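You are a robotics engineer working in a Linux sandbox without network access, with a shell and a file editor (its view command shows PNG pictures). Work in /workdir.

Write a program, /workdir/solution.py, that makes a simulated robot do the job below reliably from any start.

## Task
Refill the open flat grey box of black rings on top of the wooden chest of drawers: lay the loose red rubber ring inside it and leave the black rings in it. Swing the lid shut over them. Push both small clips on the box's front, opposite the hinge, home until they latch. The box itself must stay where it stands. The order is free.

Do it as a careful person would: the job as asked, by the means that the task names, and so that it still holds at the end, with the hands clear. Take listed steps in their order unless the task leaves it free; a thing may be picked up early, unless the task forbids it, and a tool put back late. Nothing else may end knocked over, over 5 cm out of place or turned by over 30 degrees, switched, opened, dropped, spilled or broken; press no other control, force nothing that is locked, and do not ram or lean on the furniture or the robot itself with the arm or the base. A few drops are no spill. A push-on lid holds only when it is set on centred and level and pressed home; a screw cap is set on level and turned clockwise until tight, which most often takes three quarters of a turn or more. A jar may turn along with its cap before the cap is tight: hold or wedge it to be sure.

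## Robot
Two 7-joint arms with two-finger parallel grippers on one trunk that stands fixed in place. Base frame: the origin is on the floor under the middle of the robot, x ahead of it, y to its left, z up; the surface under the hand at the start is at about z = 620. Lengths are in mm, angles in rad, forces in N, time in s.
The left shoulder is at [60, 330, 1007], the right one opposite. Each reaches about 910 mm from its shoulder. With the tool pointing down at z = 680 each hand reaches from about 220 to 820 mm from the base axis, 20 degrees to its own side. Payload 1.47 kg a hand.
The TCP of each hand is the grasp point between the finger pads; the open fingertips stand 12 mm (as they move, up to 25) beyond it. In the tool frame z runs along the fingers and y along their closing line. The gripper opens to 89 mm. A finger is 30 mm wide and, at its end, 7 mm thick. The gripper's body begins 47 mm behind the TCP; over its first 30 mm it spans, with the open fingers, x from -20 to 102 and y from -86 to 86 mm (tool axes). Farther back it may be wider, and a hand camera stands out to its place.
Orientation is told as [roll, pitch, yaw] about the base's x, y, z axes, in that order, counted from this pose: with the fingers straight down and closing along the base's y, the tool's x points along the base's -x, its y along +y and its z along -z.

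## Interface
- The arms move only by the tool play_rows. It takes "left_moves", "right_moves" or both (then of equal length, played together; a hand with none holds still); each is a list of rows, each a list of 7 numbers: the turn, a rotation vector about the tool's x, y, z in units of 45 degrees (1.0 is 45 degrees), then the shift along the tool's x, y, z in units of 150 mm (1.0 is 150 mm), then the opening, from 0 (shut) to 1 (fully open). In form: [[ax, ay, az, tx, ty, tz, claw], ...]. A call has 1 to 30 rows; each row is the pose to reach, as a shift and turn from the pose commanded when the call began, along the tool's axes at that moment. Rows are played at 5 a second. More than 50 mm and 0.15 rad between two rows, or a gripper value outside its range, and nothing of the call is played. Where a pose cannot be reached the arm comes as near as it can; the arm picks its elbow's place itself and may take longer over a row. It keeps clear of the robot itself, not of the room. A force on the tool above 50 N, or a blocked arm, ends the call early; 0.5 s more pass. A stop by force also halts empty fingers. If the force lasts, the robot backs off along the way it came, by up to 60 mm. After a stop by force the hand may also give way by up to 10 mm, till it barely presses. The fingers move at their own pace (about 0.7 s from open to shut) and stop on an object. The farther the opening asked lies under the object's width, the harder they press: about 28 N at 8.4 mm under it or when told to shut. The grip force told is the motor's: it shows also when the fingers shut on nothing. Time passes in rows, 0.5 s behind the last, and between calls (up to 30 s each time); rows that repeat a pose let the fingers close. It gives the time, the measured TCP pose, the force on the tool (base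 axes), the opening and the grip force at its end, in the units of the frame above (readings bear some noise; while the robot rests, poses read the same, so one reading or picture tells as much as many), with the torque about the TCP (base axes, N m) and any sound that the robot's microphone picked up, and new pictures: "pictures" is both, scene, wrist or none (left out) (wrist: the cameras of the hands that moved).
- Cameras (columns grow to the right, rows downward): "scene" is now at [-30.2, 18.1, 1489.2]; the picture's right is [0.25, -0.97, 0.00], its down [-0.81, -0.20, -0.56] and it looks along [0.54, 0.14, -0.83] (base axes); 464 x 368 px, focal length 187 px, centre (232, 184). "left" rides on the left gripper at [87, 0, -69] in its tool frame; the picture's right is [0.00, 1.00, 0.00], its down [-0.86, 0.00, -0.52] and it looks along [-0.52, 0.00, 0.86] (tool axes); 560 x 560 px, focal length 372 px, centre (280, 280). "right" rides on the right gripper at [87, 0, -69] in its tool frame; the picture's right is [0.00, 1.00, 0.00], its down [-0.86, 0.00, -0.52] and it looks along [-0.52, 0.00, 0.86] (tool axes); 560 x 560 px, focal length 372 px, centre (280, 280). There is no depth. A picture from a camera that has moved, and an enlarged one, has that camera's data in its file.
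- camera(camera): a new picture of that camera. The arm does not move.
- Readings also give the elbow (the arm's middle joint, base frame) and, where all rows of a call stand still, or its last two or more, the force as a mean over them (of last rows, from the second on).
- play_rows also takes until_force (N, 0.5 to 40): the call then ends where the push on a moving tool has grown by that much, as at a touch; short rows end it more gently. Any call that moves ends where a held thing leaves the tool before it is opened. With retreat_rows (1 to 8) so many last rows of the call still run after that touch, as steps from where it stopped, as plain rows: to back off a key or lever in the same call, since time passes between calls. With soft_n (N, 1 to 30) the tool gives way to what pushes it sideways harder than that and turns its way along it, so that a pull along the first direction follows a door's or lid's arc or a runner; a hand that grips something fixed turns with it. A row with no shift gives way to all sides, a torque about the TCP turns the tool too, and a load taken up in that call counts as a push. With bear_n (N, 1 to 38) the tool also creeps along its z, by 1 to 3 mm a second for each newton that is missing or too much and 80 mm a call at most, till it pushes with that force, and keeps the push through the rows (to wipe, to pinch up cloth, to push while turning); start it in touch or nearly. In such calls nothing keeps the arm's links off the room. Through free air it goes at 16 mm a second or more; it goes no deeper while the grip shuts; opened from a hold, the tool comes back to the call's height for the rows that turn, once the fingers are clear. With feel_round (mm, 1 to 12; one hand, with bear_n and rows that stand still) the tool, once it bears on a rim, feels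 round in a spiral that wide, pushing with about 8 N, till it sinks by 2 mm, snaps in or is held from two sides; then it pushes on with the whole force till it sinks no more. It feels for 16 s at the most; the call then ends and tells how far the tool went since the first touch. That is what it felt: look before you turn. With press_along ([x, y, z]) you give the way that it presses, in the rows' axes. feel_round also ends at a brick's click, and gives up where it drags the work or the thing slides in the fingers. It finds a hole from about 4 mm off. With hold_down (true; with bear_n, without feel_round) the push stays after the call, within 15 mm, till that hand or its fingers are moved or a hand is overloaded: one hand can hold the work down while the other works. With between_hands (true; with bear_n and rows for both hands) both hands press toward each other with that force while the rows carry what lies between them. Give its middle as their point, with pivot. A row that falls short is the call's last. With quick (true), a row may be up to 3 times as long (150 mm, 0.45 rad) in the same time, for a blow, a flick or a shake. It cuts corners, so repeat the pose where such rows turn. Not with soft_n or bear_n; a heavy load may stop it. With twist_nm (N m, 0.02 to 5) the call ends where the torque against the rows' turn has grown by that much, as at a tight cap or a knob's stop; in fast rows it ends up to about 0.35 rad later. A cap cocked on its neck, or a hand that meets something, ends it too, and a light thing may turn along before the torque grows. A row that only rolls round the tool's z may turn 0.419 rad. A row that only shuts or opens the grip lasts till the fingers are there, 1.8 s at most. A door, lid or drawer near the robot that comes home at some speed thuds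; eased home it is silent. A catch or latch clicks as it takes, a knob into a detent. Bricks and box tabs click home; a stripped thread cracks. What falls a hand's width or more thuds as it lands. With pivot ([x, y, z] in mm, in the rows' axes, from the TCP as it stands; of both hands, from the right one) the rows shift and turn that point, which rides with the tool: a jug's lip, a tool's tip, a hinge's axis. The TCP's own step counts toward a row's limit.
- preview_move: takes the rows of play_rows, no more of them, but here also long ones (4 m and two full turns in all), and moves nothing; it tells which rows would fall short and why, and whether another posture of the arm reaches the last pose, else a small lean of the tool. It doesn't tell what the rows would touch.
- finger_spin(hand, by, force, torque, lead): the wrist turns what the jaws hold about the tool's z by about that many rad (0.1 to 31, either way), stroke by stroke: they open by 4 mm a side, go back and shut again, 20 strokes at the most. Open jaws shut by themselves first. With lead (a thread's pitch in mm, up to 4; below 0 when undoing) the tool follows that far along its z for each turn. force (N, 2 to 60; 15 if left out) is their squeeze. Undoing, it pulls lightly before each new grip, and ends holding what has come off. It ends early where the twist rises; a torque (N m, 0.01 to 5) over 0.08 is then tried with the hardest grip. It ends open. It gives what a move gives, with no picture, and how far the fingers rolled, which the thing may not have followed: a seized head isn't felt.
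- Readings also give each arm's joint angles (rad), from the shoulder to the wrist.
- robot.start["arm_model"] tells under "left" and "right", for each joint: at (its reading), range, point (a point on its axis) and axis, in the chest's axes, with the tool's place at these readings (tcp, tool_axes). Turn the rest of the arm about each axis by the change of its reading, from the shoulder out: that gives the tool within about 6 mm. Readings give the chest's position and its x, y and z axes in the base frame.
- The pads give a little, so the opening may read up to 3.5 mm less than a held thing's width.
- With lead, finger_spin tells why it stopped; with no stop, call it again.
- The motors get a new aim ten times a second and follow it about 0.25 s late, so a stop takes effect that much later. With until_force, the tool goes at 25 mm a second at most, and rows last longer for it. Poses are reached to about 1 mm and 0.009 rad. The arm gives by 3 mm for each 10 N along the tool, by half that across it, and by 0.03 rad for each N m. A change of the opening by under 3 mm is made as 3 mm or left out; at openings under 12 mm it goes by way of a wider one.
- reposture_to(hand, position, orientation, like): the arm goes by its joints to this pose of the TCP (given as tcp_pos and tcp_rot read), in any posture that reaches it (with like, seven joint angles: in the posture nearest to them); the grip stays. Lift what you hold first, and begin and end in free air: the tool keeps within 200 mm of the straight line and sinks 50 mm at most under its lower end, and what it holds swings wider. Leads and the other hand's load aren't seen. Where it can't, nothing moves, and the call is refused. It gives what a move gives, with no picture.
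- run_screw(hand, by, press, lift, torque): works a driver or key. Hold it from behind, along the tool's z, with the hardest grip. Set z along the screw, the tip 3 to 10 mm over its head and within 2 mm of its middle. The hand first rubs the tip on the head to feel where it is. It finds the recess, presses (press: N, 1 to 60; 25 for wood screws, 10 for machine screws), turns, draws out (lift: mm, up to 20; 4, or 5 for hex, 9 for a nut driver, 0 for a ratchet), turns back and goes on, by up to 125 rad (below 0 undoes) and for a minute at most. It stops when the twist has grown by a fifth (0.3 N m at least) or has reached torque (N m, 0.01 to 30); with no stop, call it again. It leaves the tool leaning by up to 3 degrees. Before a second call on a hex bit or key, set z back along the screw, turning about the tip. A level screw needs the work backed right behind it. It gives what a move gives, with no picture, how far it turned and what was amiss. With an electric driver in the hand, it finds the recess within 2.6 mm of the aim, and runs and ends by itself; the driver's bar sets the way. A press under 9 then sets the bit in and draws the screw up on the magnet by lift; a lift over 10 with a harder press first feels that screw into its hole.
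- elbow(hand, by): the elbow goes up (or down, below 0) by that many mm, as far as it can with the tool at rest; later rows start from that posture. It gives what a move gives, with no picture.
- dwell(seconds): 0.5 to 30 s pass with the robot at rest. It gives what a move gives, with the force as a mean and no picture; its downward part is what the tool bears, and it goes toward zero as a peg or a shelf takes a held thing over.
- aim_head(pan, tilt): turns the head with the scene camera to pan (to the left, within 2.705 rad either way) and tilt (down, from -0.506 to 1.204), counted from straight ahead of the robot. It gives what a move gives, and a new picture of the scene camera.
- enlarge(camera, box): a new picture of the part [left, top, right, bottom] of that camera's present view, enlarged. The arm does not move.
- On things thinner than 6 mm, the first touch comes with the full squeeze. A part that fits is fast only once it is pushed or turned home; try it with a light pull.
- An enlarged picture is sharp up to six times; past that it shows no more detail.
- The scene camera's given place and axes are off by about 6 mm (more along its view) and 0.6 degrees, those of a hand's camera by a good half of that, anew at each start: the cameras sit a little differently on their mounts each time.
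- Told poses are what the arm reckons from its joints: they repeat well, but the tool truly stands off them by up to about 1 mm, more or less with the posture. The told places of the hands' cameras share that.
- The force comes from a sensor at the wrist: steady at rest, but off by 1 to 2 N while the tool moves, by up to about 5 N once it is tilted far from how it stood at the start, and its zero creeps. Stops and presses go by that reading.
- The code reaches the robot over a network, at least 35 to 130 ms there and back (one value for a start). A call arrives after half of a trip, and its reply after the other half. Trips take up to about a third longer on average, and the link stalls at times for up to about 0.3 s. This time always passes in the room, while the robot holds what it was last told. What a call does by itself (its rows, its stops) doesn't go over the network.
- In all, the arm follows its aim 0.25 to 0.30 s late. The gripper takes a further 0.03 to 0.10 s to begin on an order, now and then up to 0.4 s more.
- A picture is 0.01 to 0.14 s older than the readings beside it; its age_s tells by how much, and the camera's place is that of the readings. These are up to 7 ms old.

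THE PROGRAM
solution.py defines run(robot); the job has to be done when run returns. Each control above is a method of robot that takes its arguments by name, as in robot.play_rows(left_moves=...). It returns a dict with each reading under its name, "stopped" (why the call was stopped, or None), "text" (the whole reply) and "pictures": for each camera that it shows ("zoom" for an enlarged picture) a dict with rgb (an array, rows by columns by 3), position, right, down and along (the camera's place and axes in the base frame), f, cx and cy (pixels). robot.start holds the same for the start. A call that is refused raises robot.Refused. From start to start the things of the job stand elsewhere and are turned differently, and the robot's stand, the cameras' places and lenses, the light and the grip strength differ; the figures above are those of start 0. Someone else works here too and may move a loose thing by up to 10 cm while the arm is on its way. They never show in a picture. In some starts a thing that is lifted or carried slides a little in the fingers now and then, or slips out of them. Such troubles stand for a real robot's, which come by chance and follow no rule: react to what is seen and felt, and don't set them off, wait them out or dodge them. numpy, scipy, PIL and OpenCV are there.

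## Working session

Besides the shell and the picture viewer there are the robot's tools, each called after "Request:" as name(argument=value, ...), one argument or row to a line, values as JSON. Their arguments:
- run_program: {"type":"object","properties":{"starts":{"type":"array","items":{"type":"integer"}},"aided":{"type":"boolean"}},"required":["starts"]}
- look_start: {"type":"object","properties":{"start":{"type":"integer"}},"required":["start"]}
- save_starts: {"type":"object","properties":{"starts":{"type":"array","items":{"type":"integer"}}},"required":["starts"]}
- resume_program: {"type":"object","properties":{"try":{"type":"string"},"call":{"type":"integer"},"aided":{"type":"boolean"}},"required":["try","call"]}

Start 0 reads:
time_s: 0.0
left_tcp_pos: [303.7, 247.1, 1185.6]
left_tcp_rot: [0.0, 0.0, 0.0]
left_contact_force: [0.0, 0.0, 0.0]
left_torque: [0.0, 0.0, 0.0]
left_gripper_width: 88.9
left_grasp_force: 0.1
left_joint angles: [1.03, -0.717, -0.36, 1.95, -0.244, 1.869, -2.459]
left_elbow: [-3.8, 473.0, 1259.9]
right_tcp_pos: [391.9, -7.5, 1143.8]
right_tcp_rot: [0.0, 0.002, 0.002]
right_contact_force: [0.0, 0.0, 0.0]
right_torque: [0.0, 0.0, 0.0]
right_gripper_width: 88.9
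right_grasp_force: 0.0
right_joint angles: [0.679, -0.019, 0.091, 1.555, 0.002, 1.607, -2.374]
right_elbow: [93.2, -296.9, 1301.1]
chest position: [0.2, -0.1, 1007.0]
chest axes: [[1.0, 0.0004, 0.0], [-0.0004, 1.0, 0.0], [0.0, 0.0, 1.0]]
head pan, tilt: [0.248, 0.983]
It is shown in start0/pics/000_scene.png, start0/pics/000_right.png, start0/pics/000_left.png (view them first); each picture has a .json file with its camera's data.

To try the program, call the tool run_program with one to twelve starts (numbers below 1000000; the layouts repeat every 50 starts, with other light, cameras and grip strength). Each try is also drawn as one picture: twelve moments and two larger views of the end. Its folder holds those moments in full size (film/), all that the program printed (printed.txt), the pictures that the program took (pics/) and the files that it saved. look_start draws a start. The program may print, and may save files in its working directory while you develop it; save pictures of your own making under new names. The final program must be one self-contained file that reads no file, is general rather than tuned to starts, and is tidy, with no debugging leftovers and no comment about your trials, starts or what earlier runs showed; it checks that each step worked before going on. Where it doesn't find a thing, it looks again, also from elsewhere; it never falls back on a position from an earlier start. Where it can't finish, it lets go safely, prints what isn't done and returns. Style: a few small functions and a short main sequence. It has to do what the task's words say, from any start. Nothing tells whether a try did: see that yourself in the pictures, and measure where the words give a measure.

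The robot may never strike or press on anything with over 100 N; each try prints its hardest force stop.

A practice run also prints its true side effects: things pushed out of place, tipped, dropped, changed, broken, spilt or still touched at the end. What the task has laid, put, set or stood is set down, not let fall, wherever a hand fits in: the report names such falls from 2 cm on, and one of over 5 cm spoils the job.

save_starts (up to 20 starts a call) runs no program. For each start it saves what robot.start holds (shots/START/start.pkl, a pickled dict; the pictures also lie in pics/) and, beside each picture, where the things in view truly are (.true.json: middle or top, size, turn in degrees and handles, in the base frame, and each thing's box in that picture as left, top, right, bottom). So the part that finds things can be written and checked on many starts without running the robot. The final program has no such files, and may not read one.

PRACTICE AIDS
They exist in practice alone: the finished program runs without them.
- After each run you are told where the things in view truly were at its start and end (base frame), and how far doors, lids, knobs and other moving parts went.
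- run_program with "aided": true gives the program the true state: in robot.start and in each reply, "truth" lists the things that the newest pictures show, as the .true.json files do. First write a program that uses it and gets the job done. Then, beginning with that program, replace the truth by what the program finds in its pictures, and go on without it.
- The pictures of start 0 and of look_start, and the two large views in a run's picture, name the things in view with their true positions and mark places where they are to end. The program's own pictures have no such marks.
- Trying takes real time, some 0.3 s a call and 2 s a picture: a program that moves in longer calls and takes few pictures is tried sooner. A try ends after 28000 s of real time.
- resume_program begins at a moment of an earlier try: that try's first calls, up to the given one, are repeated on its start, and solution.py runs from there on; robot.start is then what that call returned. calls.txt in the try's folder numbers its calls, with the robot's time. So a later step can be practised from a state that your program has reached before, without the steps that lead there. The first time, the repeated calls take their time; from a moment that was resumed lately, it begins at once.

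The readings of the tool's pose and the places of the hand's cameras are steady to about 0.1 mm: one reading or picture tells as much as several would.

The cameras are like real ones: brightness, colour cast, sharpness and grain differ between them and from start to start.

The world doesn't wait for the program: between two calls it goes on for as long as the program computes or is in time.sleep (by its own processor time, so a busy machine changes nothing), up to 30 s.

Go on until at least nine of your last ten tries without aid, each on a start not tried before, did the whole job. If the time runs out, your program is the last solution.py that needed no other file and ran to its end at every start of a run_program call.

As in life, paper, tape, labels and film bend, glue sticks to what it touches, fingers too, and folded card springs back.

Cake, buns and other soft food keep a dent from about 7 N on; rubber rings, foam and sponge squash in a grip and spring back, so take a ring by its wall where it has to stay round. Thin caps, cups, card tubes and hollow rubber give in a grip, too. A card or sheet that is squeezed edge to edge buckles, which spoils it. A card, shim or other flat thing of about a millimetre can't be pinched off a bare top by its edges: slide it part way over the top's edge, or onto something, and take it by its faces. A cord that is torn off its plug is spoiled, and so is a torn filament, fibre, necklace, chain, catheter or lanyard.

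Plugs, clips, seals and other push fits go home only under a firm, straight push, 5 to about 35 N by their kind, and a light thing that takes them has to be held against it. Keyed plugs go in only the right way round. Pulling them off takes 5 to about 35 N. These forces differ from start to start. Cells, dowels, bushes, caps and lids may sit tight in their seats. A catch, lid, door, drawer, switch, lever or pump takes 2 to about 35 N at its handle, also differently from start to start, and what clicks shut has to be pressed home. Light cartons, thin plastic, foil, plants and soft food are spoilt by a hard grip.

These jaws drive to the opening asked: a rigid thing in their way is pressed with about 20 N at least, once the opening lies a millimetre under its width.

```bash
cd /workdir; ls -laR . | head -50; cat start0/pics/*.json; nproc; free -g; python3 -c "import cv2, scipy, numpy; print(cv2.__version__, scipy.__version__, numpy.__version__)"
```

```text
.:
total 16
drwxr-xr-x  4 agent agent 4096 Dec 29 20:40 .
drwxr-xr-x 22 root  root  4096 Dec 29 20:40 ..
drwxr-xr-x  2 agent agent 4096 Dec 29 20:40 pics
drwxr-xr-x  3 agent agent 4096 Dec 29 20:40 start0

./pics:
total 8
drwxr-xr-x 2 agent agent 4096 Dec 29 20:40 .
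drwxr-xr-x 4 agent agent 4096 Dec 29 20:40 ..

./start0:
total 12
drwxr-xr-x 3 agent agent 4096 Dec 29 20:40 .
drwxr-xr-x 4 agent agent 4096 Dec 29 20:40 ..
drwxr-xr-x 2 agent agent 4096 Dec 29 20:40 pics

./start0/pics:
total 1100
drwxr-xr-x 2 agent agent   4096 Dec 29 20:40 .
drwxr-xr-x 3 agent agent   4096 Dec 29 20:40 ..
-rw-r--r-- 1 agent agent    192 Jan  1  1970 000_left.json
-rw-r--r-- 1 agent agent 451080 Jan  1  1970 000_left.png
-rw-r--r-- 1 agent agent    192 Jan  1  1970 000_right.json
-rw-r--r-- 1 agent agent 363647 Jan  1  1970 000_right.png
-rw-r--r-- 1 agent agent    195 Jan  1  1970 000_scene.json
-rw-r--r-- 1 agent agent 283891 Jan  1  1970 000_scene.png
{"position": [217.5, 246.2, 1255.3], "right": [-0.0016, 1.0, 0.0006], "down": [0.8558, 0.001, 0.5173], "along": [0.5173, 0.0014, -0.8558], "f": 371.7, "cx": 280.0, "cy": 280.0, "age_s": 0.086}{"position": [304.0, -7.3, 1214.2], "right": [-0.0022, 1.0, 0.0002], "down": [0.8564, 0.0018, 0.5162], "along": [0.5162, 0.0013, -0.8564], "f": 371.7, "cx": 280.0, "cy": 280.0, "age_s": 0.091}{"position": [-30.2, 18.1, 1489.2], "right": [0.2456, -0.9694, 0.0], "down": [-0.8062, -0.2043, -0.5552], "along": [0.5382, 0.1364, -0.8317], "f": 186.8, "cx": 232.0, "cy": 184.0, "age_s": 0.101}2
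               total        used        free      shared  buff/cache   available
Mem:               3           0           3           0           0           3
Swap:              0           0           0
4.12.0 1.16.1 2.3.5
```

View /workdir/start0/pics/000_scene.png

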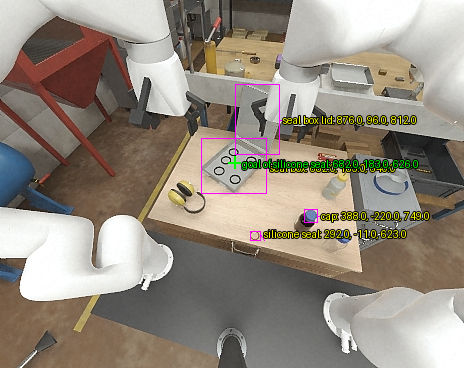

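View /workdir/start0/pics/000_right.png

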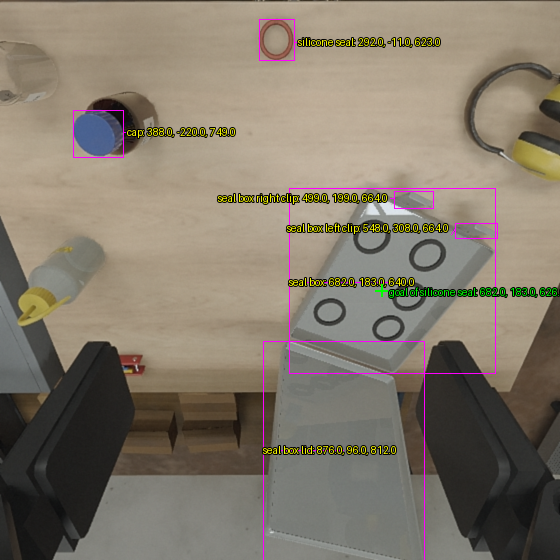

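View /workdir/start0/pics/000_left.png

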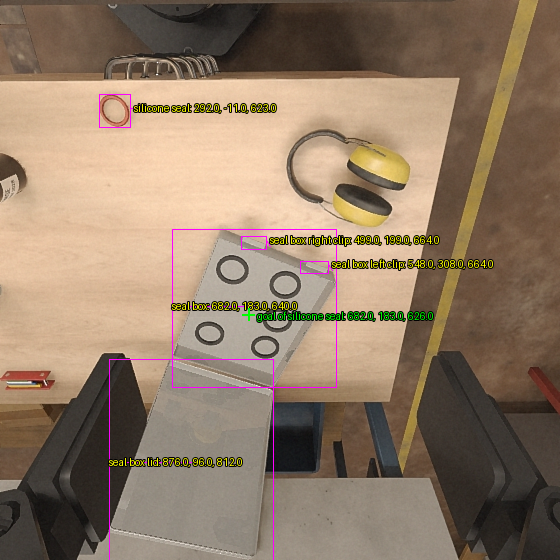

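Request:
save_starts(
  starts=[0,1,2,3,4,5,6,7,8,9,10,11,12,13,14,15,16,17,18,19],
)

```text
shots/0: start.pkl, pics/000_scene.true.json, pics/000_right.true.json, pics/000_left.true.json
shots/1: start.pkl, pics/000_scene.true.json, pics/000_right.true.json, pics/000_left.true.json
shots/2: start.pkl, pics/000_scene.true.json, pics/000_right.true.json, pics/000_left.true.json
shots/3: start.pkl, pics/000_scene.true.json, pics/000_right.true.json, pics/000_left.true.json
shots/4: start.pkl, pics/000_scene.true.json, pics/000_right.true.json, pics/000_left.true.json
shots/5: start.pkl, pics/000_scene.true.json, pics/000_right.true.json, pics/000_left.true.json
shots/6: start.pkl, pics/000_scene.true.json, pics/000_right.true.json, pics/000_left.true.json
shots/7: start.pkl, pics/000_scene.true.json, pics/000_right.true.json, pics/000_left.true.json
shots/8: start.pkl, pics/000_scene.true.json, pics/000_right.true.json, pics/000_left.true.json
shots/9: start.pkl, pics/000_scene.true.json, pics/000_right.true.json, pics/000_left.true.json
shots/10: start.pkl, pics/000_scene.true.json, pics/000_right.true.json, pics/000_left.true.json
shots/11: start.pkl, pics/000_scene.true.json, pics/000_right.true.json, pics/000_left.true.json
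shots/12: start.pkl, pics/000_scene.true.json, pics/000_right.true.json, pics/000_left.true.json
shots/13: start.pkl, pics/000_scene.true.json, pics/000_right.true.json, pics/000_left.true.json
shots/14: start.pkl, pics/000_scene.true.json, pics/000_right.true.json, pics/000_left.true.json
shots/15: start.pkl, pics/000_scene.true.json, pics/000_right.true.json, pics/000_left.true.json
shots/16: start.pkl, pics/000_scene.true.json, pics/000_right.true.json, pics/000_left.true.json
shots/17: start.pkl, pics/000_scene.true.json, pics/000_right.true.json, pics/000_left.true.json
shots/18: start.pkl, pics/000_scene.true.json, pics/000_right.true.json, pics/000_left.true.json
shots/19: start.pkl, pics/000_scene.true.json, pics/000_right.true.json, pics/000_left.true.json
```

```bash
cd /workdir; ls shots/0 shots/0/pics; cat shots/0/pics/000_right.true.json; echo; cat shots/0/pics/000_scene.true.json; python3 -c "
import pickle
d=pickle.load(open('shots/0/start.pkl','rb'))
for k,v in d.items():
    if k!='pictures': print(k,v)
print({k:list(v.keys()) for k,v in d['pictures'].items()})
"
```

```text
shots/0:
pics
start.pkl

shots/0/pics:
000_left.json
000_left.png
000_left.true.json
000_right.json
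000_right.png
000_right.true.json
000_scene.json
000_scene.png
000_scene.true.json
{"time_s": 0.0, "things": [{"name": "silicone seal", "centre": [292.0, -11.0, 623.0], "size": [47.0, 44.0, 6.0], "yaw": 85.0, "tilt": 0, "foot_top_z": [620.0, 626.0], "box": [259, 19, 294, 60]}, {"name": "seal box", "centre": [682.0, 183.0, 640.0], "size": [240.0, 310.0, 40.0], "yaw": -114.0, "tilt": 0, "foot_top_z": [620.0, 660.0], "box": [289, 188, 495, 373]}, {"name": "seal box lid", "centre": [876.0, 96.0, 812.0], "handles": [[900.0, 85.0, 967.0]], "moves": "turns", "axis": [0.41, 0.91, 0.0], "pivot": [827.0, 118.0, 660.0], "now": 102.1, "shut_open": [0.0, 110.0], "box": [263, 341, 424, 560]}, {"name": "seal box left clip", "centre": [548.0, 308.0, 664.0], "handles": [[542.0, 311.0, 674.0]], "moves": "turns", "axis": [-0.41, -0.91, 0.0], "pivot": [560.0, 303.0, 642.0], "now": 30.0, "shut_open": [0.0, 80.0], "box": [455, 223, 497, 238]}, {"name": "seal box right clip", "centre": [499.0, 199.0, 664.0], "handles": [[493.0, 201.0, 674.0]], "moves": "turns", "axis": [-0.41, -0.91, 0.0], "pivot": [511.0, 193.0, 642.0], "now": 30.0, "shut_open": [0.0, 80.0], "box": [394, 191, 433, 208]}, {"name": "cap", "centre": [388.0, -220.0, 749.0], "size": [47.0, 47.0, 26.0], "yaw": 140.0, "tilt": 0, "foot_top_z": [736.0, 762.0], "box": [73, 110, 123, 157]}]}
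{"time_s": 0.0, "things": [{"name": "silicone seal", "centre": [292.0, -11.0, 623.0], "size": [47.0, 44.0, 6.0], "yaw": 85.0, "tilt": 0, "foot_top_z": [620.0, 626.0], "box": [250, 231, 260, 240]}, {"name": "seal box", "centre": [682.0, 183.0, 640.0], "size": [240.0, 310.0, 40.0], "yaw": -114.0, "tilt": 0, "foot_top_z": [620.0, 660.0], "box": [201, 138, 266, 193]}, {"name": "seal box lid", "centre": [876.0, 96.0, 812.0], "handles": [[900.0, 85.0, 967.0]], "moves": "turns", "axis": [0.41, 0.91, 0.0], "pivot": [827.0, 118.0, 660.0], "now": 102.1, "shut_open": [0.0, 110.0], "box": [235, 84, 279, 154]}, {"name": "seal box left clip", "centre": [548.0, 308.0, 664.0], "handles": [[542.0, 311.0, 674.0]], "moves": "turns", "axis": [-0.41, -0.91, 0.0], "pivot": [560.0, 303.0, 642.0], "now": 30.0, "shut_open": [0.0, 80.0]}, {"name": "seal box right clip", "centre": [499.0, 199.0, 664.0], "handles": [[493.0, 201.0, 674.0]], "moves": "turns", "axis": [-0.41, -0.91, 0.0], "pivot": [511.0, 193.0, 642.0], "now": 30.0, "shut_open": [0.0, 80.0]}, {"name": "cap", "centre": [388.0, -220.0, 749.0], "size": [47.0, 47.0, 26.0], "yaw": 140.0, "tilt": 0, "foot_top_z": [736.0, 762.0], "box": [304, 209, 317, 222]}]}stopped None
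text time_s: 0.0
left_tcp_pos: [303.7, 247.1, 1185.6]
left_tcp_rot: [0.0, 0.0, 0.0]
left_contact_force: [0.0, 0.0, 0.0]
left_torque: [0.0, 0.0, 0.0]
left_gripper_width: 88.9
left_grasp_force: 0.1
left_joint angles: [1.03, -0.717, -0.36, 1.95, -0.244, 1.869, -2.459]
left_elbow: [-3.8, 473.0, 1259.9]
right_tcp_pos: [391.9, -7.5, 1143.8]
right_tcp_rot: [0.0, 0.002, 0.002]
right_contact_force: [0.0, 0.0, 0.0]
right_torque: [0.0, 0.0, 0.0]
right_gripper_width: 88.9
right_grasp_force: 0.0
right_joint angles: [0.679, -0.019, 0.091, 1.555, 0.002, 1.607, -2.374]
right_elbow: [93.2, -296.9, 1301.1]
chest position: [0.2, -0.1, 1007.0]
chest axes: [[1.0, 0.0004, 0.0], [-0.0004, 1.0, 0.0], [0.0, 0.0, 1.0]]
head pan, tilt: [0.248, 0.983]
time_s 0.0
left_tcp_pos [303.7, 247.1, 1185.6]
left_tcp_rot [0.0, 0.0, 0.0]
left_contact_force [0.0, 0.0, 0.0]
left_torque [0.0, 0.0, 0.0]
left_gripper_width 88.9
left_grasp_force 0.1
left_joint angles [1.03, -0.717, -0.36, 1.95, -0.244, 1.869, -2.459]
left_elbow [-3.8, 473.0, 1259.9]
right_tcp_pos [391.9, -7.5, 1143.8]
right_tcp_rot [0.0, 0.002, 0.002]
right_contact_force [0.0, 0.0, 0.0]
right_torque [0.0, 0.0, 0.0]
right_gripper_width 88.9
right_grasp_force 0.0
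right_joint angles [0.679, -0.019, 0.091, 1.555, 0.002, 1.607, -2.374]
right_elbow [93.2, -296.9, 1301.1]
chest position [0.2, -0.1, 1007.0]
chest axes [[1.0, 0.0004, 0.0], [-0.0004, 1.0, 0.0], [0.0, 0.0, 1.0]]
head pan, tilt [0.248, 0.983]
arm_model {'left': {'at': [1.03027, -0.71733, -0.35919, 1.94936, -0.24487, 1.86872, -2.45987], 'range': [[-3.05433, 3.05433], [-2.02458, 2.05949], [-3.05433, 3.05433], [-0.05236, 3.15905], [-3.05433, 3.05433], [-1.65806, 3.10669], [-3.05433, 3.05433]], 'point': [[60.0, 330.0, 0.0], [60.0, 330.0, 0.0], [-39.1, 495.1, 220.8], [-4.2, 472.9, 253.1], [244.7, 295.0, 425.5], [244.7, 295.0, 425.5], [303.8, 247.2, 328.5]], 'axis': [[0.0, 0.0, -1.0], [0.8575, 0.5146, 0.0], [0.3382, -0.5636, -0.7536], [0.6665, 0.7088, -0.2311], [-0.7424, 0.6024, -0.2933], [0.6299, 0.7767, 0.0007], [-0.0004, -0.0006, 1.0]], 'slides': [False, False, False, False, False, False, False], 'tcp': [303.8, 247.3, 178.7], 'tool_axes': [[-1.0, -0.0003, -0.0004], [-0.0003, 1.0, 0.0006], [0.0004, 0.0006, -1.0]]}, 'right': {'at': [0.67946, -0.01937, 0.08988, 1.55422, 0.00244, 1.60727, -2.37295], 'range': [[-3.05433, 3.05433], [-2.02458, 2.05949], [-3.05433, 3.05433], [-0.05236, 3.15905], [-3.05433, 3.05433], [-1.65806, 3.10669], [-3.05433, 3.05433]], 'point': [[60.0, -330.0, 0.0], [60.0, -330.0, 0.0], [55.6, -333.6, 292.9], [93.3, -297.1, 294.0], [337.1, -60.8, 383.7], [337.1, -60.8, 383.7], [391.6, -7.9, 286.7]], 'axis': [[0.0, 0.0, 1.0], [-0.6283, 0.778, 0.0], [-0.0151, -0.0122, 0.9998], [-0.6956, 0.7184, -0.0017], [0.7179, 0.6952, 0.0359], [-0.6957, 0.7184, 0.0008], [-0.0009, 0.0002, -1.0]], 'slides': [False, False, False, False, False, False, False], 'tcp': [391.5, -7.9, 136.9], 'tool_axes': [[-1.0, -0.0007, 0.0009], [-0.0007, 1.0, 0.0002], [-0.0009, 0.0002, -1.0]]}}
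{'scene': ['position', 'right', 'down', 'along', 'f', 'cx', 'cy', 'age_s', 'rgb'], 'right': ['position', 'right', 'down', 'along', 'f', 'cx', 'cy', 'age_s', 'rgb'], 'left': ['position', 'right', 'down', 'along', 'f', 'cx', 'cy', 'age_s', 'rgb']}
```

Request:
save_starts(
  starts=[20,21,22,23,24,25,26,27,28,29,30,31,32,33,34],
)

```text
shots/20: start.pkl, pics/000_scene.true.json, pics/000_right.true.json, pics/000_left.true.json
shots/21: start.pkl, pics/000_scene.true.json, pics/000_right.true.json, pics/000_left.true.json
shots/22: start.pkl, pics/000_scene.true.json, pics/000_right.true.json, pics/000_left.true.json
shots/23: start.pkl, pics/000_scene.true.json, pics/000_right.true.json, pics/000_left.true.json
shots/24: start.pkl, pics/000_scene.true.json, pics/000_right.true.json, pics/000_left.true.json
shots/25: start.pkl, pics/000_scene.true.json, pics/000_right.true.json, pics/000_left.true.json
shots/26: start.pkl, pics/000_scene.true.json, pics/000_right.true.json, pics/000_left.true.json
shots/27: start.pkl, pics/000_scene.true.json, pics/000_right.true.json, pics/000_left.true.json
shots/28: start.pkl, pics/000_scene.true.json, pics/000_right.true.json, pics/000_left.true.json
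shots/29: start.pkl, pics/000_scene.true.json, pics/000_right.true.json, pics/000_left.true.json
shots/30: start.pkl, pics/000_scene.true.json, pics/000_right.true.json, pics/000_left.true.json
shots/31: start.pkl, pics/000_scene.true.json, pics/000_right.true.json, pics/000_left.true.json
shots/32: start.pkl, pics/000_scene.true.json, pics/000_right.true.json, pics/000_left.true.json
shots/33: start.pkl, pics/000_scene.true.json, pics/000_right.true.json, pics/000_left.true.json
shots/34: start.pkl, pics/000_scene.true.json, pics/000_right.true.json, pics/000_left.true.json
```

```bash
cd /workdir; cat > summ.py <<'E'
import json,glob,pickle,os
import numpy as np
for s in sorted(int(x) for x in os.listdir('shots')):
    T={}
    for c in ['scene','right','left']:
        for t in json.load(open(f'shots/{s}/pics/000_{c}.true.json'))['things']:
            T[t['name']]=t
    d=pickle.load(open(f'shots/{s}/start.pkl','rb'))
    b=T.get('seal box',{});l=T.get('seal box lid',{});r=T.get('silicone seal',{})
    print(s,'box',b.get('centre'),b.get('size'),b.get('yaw'),'lid',l.get('now'),l.get('pivot'),l.get('handles'),'ring',r.get('centre'),r.get('size'),'clip',T.get('seal box left clip',{}).get('now'),T.get('seal box right clip',{}).get('now'),[k for k in T if 'seal' not in k], d['left_tcp_pos'],d['right_tcp_pos'])
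E
python3 summ.py
```

```text
0 box [682.0, 183.0, 640.0] [240.0, 310.0, 40.0] -114.0 lid 102.1 [827.0, 118.0, 660.0] [[900.0, 85.0, 967.0]] ring [292.0, -11.0, 623.0] [47.0, 44.0, 6.0] clip 30.0 30.0 ['cap'] [303.7, 247.1, 1185.6] [391.9, -7.5, 1143.8]
1 box [647.0, 58.0, 640.0] [240.0, 310.0, 40.0] -121.0 lid 110.0 [783.0, -23.0, 660.0] [[888.0, -86.0, 953.0]] ring [587.0, -169.0, 623.0] [47.0, 44.0, 6.0] clip 30.0 30.0 [] [332.3, 207.0, 1188.6] [386.0, -63.7, 1204.7]
2 box [666.0, -25.0, 640.0] [240.0, 310.0, 40.0] -125.0 lid 106.4 [797.0, -116.0, 660.0] [[881.0, -175.0, 961.0]] ring [278.0, -317.0, 623.0] [47.0, 44.0, 6.0] clip 30.0 30.0 ['cap'] [357.6, 159.5, 1163.5] [348.9, -177.6, 1179.3]
3 box [604.0, -53.0, 640.0] [240.0, 310.0, 40.0] -122.0 lid 110.0 [739.0, -137.0, 660.0] [[842.0, -202.0, 953.0]] ring [429.0, -312.0, 623.0] [47.0, 44.0, 6.0] clip 30.0 30.0 ['cap'] [373.5, 117.8, 1124.5] [365.2, -142.2, 1170.2]
4 box [647.0, -79.0, 640.0] [240.0, 310.0, 40.0] -121.0 lid 110.0 [783.0, -160.0, 660.0] [[888.0, -222.0, 953.0]] ring [372.0, -133.0, 623.0] [47.0, 44.0, 6.0] clip 30.0 30.0 ['cap'] [356.3, 162.4, 1209.0] [339.2, -195.0, 1139.4]
5 box [647.0, 82.0, 640.0] [240.0, 310.0, 40.0] -121.0 lid 110.0 [783.0, 1.0, 660.0] [[888.0, -61.0, 953.0]] ring [299.0, -178.0, 623.0] [47.0, 44.0, 6.0] clip 30.0 30.0 ['cap'] [406.3, 275.3, 1114.4] [379.1, -97.7, 1111.2]
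6 box [647.0, -65.0, 640.0] [240.0, 310.0, 40.0] -121.0 lid 110.0 [783.0, -146.0, 660.0] [[888.0, -208.0, 953.0]] ring [608.0, -349.0, 623.0] [47.0, 44.0, 6.0] clip 30.0 30.0 [] [375.2, 112.2, 1115.2] [353.1, -167.7, 1164.7]
7 box [610.0, 0.0, 640.0] [240.0, 310.0, 40.0] -120.0 lid 110.0 [748.0, -79.0, 660.0] [[853.0, -140.0, 953.0]] ring [286.0, 22.0, 623.0] [47.0, 44.0, 6.0] clip 30.0 30.0 ['cap'] [332.7, 206.6, 1183.8] [364.3, -143.6, 1128.0]
8 box [638.0, -50.0, 640.0] [240.0, 310.0, 40.0] -120.0 lid 110.0 [776.0, -129.0, 660.0] [[882.0, -190.0, 953.0]] ring [338.0, -157.0, 623.0] [47.0, 44.0, 6.0] clip 30.0 30.0 ['cap'] [366.3, 139.2, 1134.2] [355.8, -163.6, 1153.7]
9 box [587.0, 0.0, 640.0] [240.0, 310.0, 40.0] -120.0 lid 110.0 [725.0, -79.0, 660.0] [[830.0, -140.0, 953.0]] ring [291.0, -229.0, 623.0] [47.0, 44.0, 6.0] clip 30.0 30.0 ['cap'] [349.5, 176.9, 1114.9] [363.5, -146.8, 1178.6]
10 box [647.0, -64.0, 640.0] [240.0, 310.0, 40.0] -121.0 lid 110.0 [783.0, -145.0, 660.0] [[888.0, -207.0, 953.0]] ring [314.0, -374.0, 623.0] [47.0, 44.0, 6.0] clip 30.0 30.0 [] [371.8, 123.7, 1131.6] [339.3, -194.7, 1172.5]
11 box [619.0, 0.0, 640.0] [240.0, 310.0, 40.0] -120.0 lid 110.0 [757.0, -79.0, 660.0] [[862.0, -140.0, 953.0]] ring [354.0, 47.0, 623.0] [47.0, 44.0, 6.0] clip 30.0 30.0 ['cap'] [330.0, 210.9, 1184.9] [366.8, -137.6, 1165.0]
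12 box [647.0, 72.0, 640.0] [240.0, 310.0, 40.0] -121.0 lid 110.0 [783.0, -9.0, 660.0] [[888.0, -71.0, 953.0]] ring [293.0, 10.0, 623.0] [47.0, 44.0, 6.0] clip 30.0 30.0 [] [321.0, 224.1, 1203.3] [318.9, -32.7, 1167.9]
13 box [647.0, -59.0, 640.0] [240.0, 310.0, 40.0] -121.0 lid 110.0 [783.0, -140.0, 660.0] [[888.0, -202.0, 953.0]] ring [565.0, -359.0, 623.0] [47.0, 44.0, 6.0] clip 30.0 30.0 [] [368.0, 133.3, 1155.3] [357.4, -160.2, 1204.4]
14 box [647.0, 39.0, 640.0] [240.0, 310.0, 40.0] -121.0 lid 110.0 [783.0, -42.0, 660.0] [[888.0, -104.0, 953.0]] ring [292.0, -264.0, 623.0] [47.0, 44.0, 6.0] clip 30.0 30.0 [] [401.4, 230.1, 1176.8] [368.7, -131.3, 1187.1]
15 box [647.0, -68.0, 640.0] [240.0, 310.0, 40.0] -121.0 lid 110.0 [783.0, -149.0, 660.0] [[888.0, -211.0, 953.0]] ring [648.0, -307.0, 623.0] [47.0, 44.0, 6.0] clip 30.0 30.0 ['cap'] [378.6, 99.8, 1131.9] [355.9, -163.1, 1138.5]
16 box [647.0, -92.0, 640.0] [240.0, 310.0, 40.0] -121.0 lid 110.0 [783.0, -173.0, 660.0] [[888.0, -236.0, 953.0]] ring [589.0, -368.0, 623.0] [47.0, 44.0, 6.0] clip 30.0 30.0 ['cap'] [384.5, 71.7, 1132.3] [432.5, -235.1, 1146.7]
17 box [647.0, 78.0, 640.0] [240.0, 310.0, 40.0] -121.0 lid 110.0 [783.0, -3.0, 660.0] [[888.0, -66.0, 953.0]] ring [352.0, 153.0, 623.0] [47.0, 44.0, 6.0] clip 30.0 30.0 ['cap'] [366.8, 281.6, 1197.5] [386.4, -66.7, 1158.1]
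18 box [647.0, -44.0, 640.0] [240.0, 310.0, 40.0] -121.0 lid 110.0 [783.0, -125.0, 660.0] [[888.0, -188.0, 953.0]] ring [305.0, -278.0, 623.0] [47.0, 44.0, 6.0] clip 30.0 30.0 ['cap'] [355.7, 165.0, 1206.6] [365.8, -140.3, 1115.6]
19 box [623.0, -82.0, 640.0] [240.0, 310.0, 40.0] -119.0 lid 110.0 [761.0, -160.0, 660.0] [[868.0, -220.0, 953.0]] ring [492.0, -324.0, 623.0] [47.0, 44.0, 6.0] clip 30.0 30.0 ['cap'] [379.7, 96.4, 1104.2] [321.0, -224.4, 1144.4]
20 box [697.0, -70.0, 640.0] [240.0, 310.0, 40.0] -121.0 lid 110.0 [833.0, -151.0, 660.0] [[938.0, -213.0, 953.0]] ring [593.0, -382.0, 623.0] [47.0, 44.0, 6.0] clip 30.0 30.0 ['cap'] [365.4, 141.5, 1101.3] [359.8, -155.1, 1107.1]
21 box [647.0, 79.0, 640.0] [240.0, 310.0, 40.0] -121.0 lid 110.0 [783.0, -2.0, 660.0] [[888.0, -64.0, 953.0]] ring [593.0, -198.0, 623.0] [47.0, 44.0, 6.0] clip 30.0 30.0 ['cap'] [363.7, 286.2, 1143.3] [378.1, -101.5, 1184.0]
22 box [647.0, 44.0, 640.0] [240.0, 310.0, 40.0] -121.0 lid 110.0 [783.0, -37.0, 660.0] [[888.0, -100.0, 953.0]] ring [400.0, 134.0, 623.0] [47.0, 44.0, 6.0] clip 30.0 30.0 ['cap'] [389.8, 249.5, 1130.0] [377.0, -107.4, 1119.2]
23 box [697.0, 12.0, 640.0] [240.0, 310.0, 40.0] -121.0 lid 110.0 [833.0, -69.0, 660.0] [[938.0, -132.0, 953.0]] ring [337.0, 6.0, 623.0] [47.0, 44.0, 6.0] clip 30.0 30.0 ['cap'] [342.7, 188.6, 1156.8] [372.1, -122.2, 1117.7]
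24 box [647.0, -42.0, 640.0] [240.0, 310.0, 40.0] -121.0 lid 110.0 [783.0, -123.0, 660.0] [[888.0, -185.0, 953.0]] ring [402.0, -43.0, 623.0] [47.0, 44.0, 6.0] clip 30.0 30.0 [] [363.9, 144.3, 1143.9] [357.0, -161.4, 1175.1]
25 box [647.0, -34.0, 640.0] [240.0, 310.0, 40.0] -121.0 lid 110.0 [783.0, -115.0, 660.0] [[888.0, -177.0, 953.0]] ring [268.0, -96.0, 623.0] [47.0, 44.0, 6.0] clip 30.0 30.0 ['cap'] [360.5, 153.2, 1196.5] [348.2, -178.8, 1165.0]
26 box [616.0, 0.0, 640.0] [240.0, 310.0, 40.0] -120.0 lid 110.0 [754.0, -79.0, 660.0] [[859.0, -140.0, 953.0]] ring [336.0, -113.0, 623.0] [47.0, 44.0, 6.0] clip 30.0 30.0 [] [358.4, 156.1, 1138.1] [369.2, -131.0, 1182.8]
27 box [556.0, -50.0, 640.0] [240.0, 310.0, 40.0] -120.0 lid 110.0 [694.0, -130.0, 660.0] [[799.0, -191.0, 953.0]] ring [320.0, -15.0, 623.0] [47.0, 44.0, 6.0] clip 30.0 30.0 [] [355.3, 163.3, 1180.2] [368.7, -128.9, 1186.4]
28 box [647.0, -95.0, 640.0] [240.0, 310.0, 40.0] -121.0 lid 110.0 [783.0, -176.0, 660.0] [[888.0, -239.0, 953.0]] ring [357.0, -364.0, 623.0] [47.0, 44.0, 6.0] clip 30.0 30.0 [] [369.9, 128.6, 1123.5] [317.9, -228.2, 1203.2]
29 box [647.0, -97.0, 640.0] [240.0, 310.0, 40.0] -121.0 lid 110.0 [783.0, -178.0, 660.0] [[888.0, -240.0, 953.0]] ring [565.0, -348.0, 623.0] [47.0, 44.0, 6.0] clip 30.0 30.0 ['cap'] [371.8, 124.2, 1143.5] [352.0, -171.4, 1116.1]
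30 box [647.0, -8.0, 640.0] [240.0, 310.0, 40.0] -121.0 lid 110.0 [783.0, -89.0, 660.0] [[888.0, -151.0, 953.0]] ring [303.0, -112.0, 623.0] [47.0, 44.0, 6.0] clip 30.0 30.0 [] [363.8, 146.3, 1150.1] [373.2, -119.9, 1210.2]
31 box [572.0, 0.0, 640.0] [240.0, 310.0, 40.0] -120.0 lid 110.0 [710.0, -79.0, 660.0] [[815.0, -140.0, 953.0]] ring [305.0, -140.0, 623.0] [47.0, 44.0, 6.0] clip 30.0 30.0 ['cap'] [364.5, 143.6, 1148.1] [358.4, -157.5, 1160.9]
32 box [600.0, 50.0, 640.0] [240.0, 310.0, 40.0] -120.0 lid 110.0 [738.0, -29.0, 660.0] [[843.0, -90.0, 953.0]] ring [290.0, 116.0, 623.0] [47.0, 44.0, 6.0] clip 30.0 30.0 ['cap'] [358.6, 292.5, 1155.4] [384.0, -78.2, 1121.4]
33 box [647.0, -49.0, 640.0] [240.0, 310.0, 40.0] -121.0 lid 110.0 [783.0, -130.0, 660.0] [[888.0, -192.0, 953.0]] ring [314.0, -381.0, 623.0] [47.0, 44.0, 6.0] clip 30.0 30.0 ['cap'] [371.7, 124.0, 1145.5] [353.4, -168.2, 1102.3]
34 box [647.0, -63.0, 640.0] [240.0, 310.0, 40.0] -121.0 lid 110.0 [783.0, -144.0, 660.0] [[888.0, -206.0, 953.0]] ring [380.0, -46.0, 623.0] [47.0, 44.0, 6.0] clip 30.0 30.0 ['cap'] [372.8, 120.5, 1153.3] [348.7, -177.1, 1120.4]
```

```bash
cd /workdir; mkdir -p v; cat > mont.py <<'E'
import pickle,sys,numpy as np,cv2
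def mont(ims,cols,size=None):
    if size: ims=[cv2.resize(i,size,interpolation=cv2.INTER_AREA) for i in ims]
    while len(ims)%cols: ims.append(np.zeros_like(ims[0]))
    return np.vstack([np.hstack(ims[i:i+cols]) for i in range(0,len(ims),cols)])
if __name__=='__main__':
  for cam,sz in (('scene',(464,368)),('right',(400,400))):
    for k,rng in enumerate((range(1,13),range(13,25),range(25,35))):
        ims=[]
        for s in rng:
            d=pickle.load(open(f'shots/{s}/start.pkl','rb'))
            im=d['pictures'][cam]['rgb'][:,:,::-1].copy()
            cv2.putText(im,str(s),(5,25),0,0.9,(0,255,255),2)
            ims.append(im)
        cv2.imwrite(f'v/m_{cam}{k}.png',mont(ims,4,sz))
E
python3 mont.py
```

```text
(no output)
```

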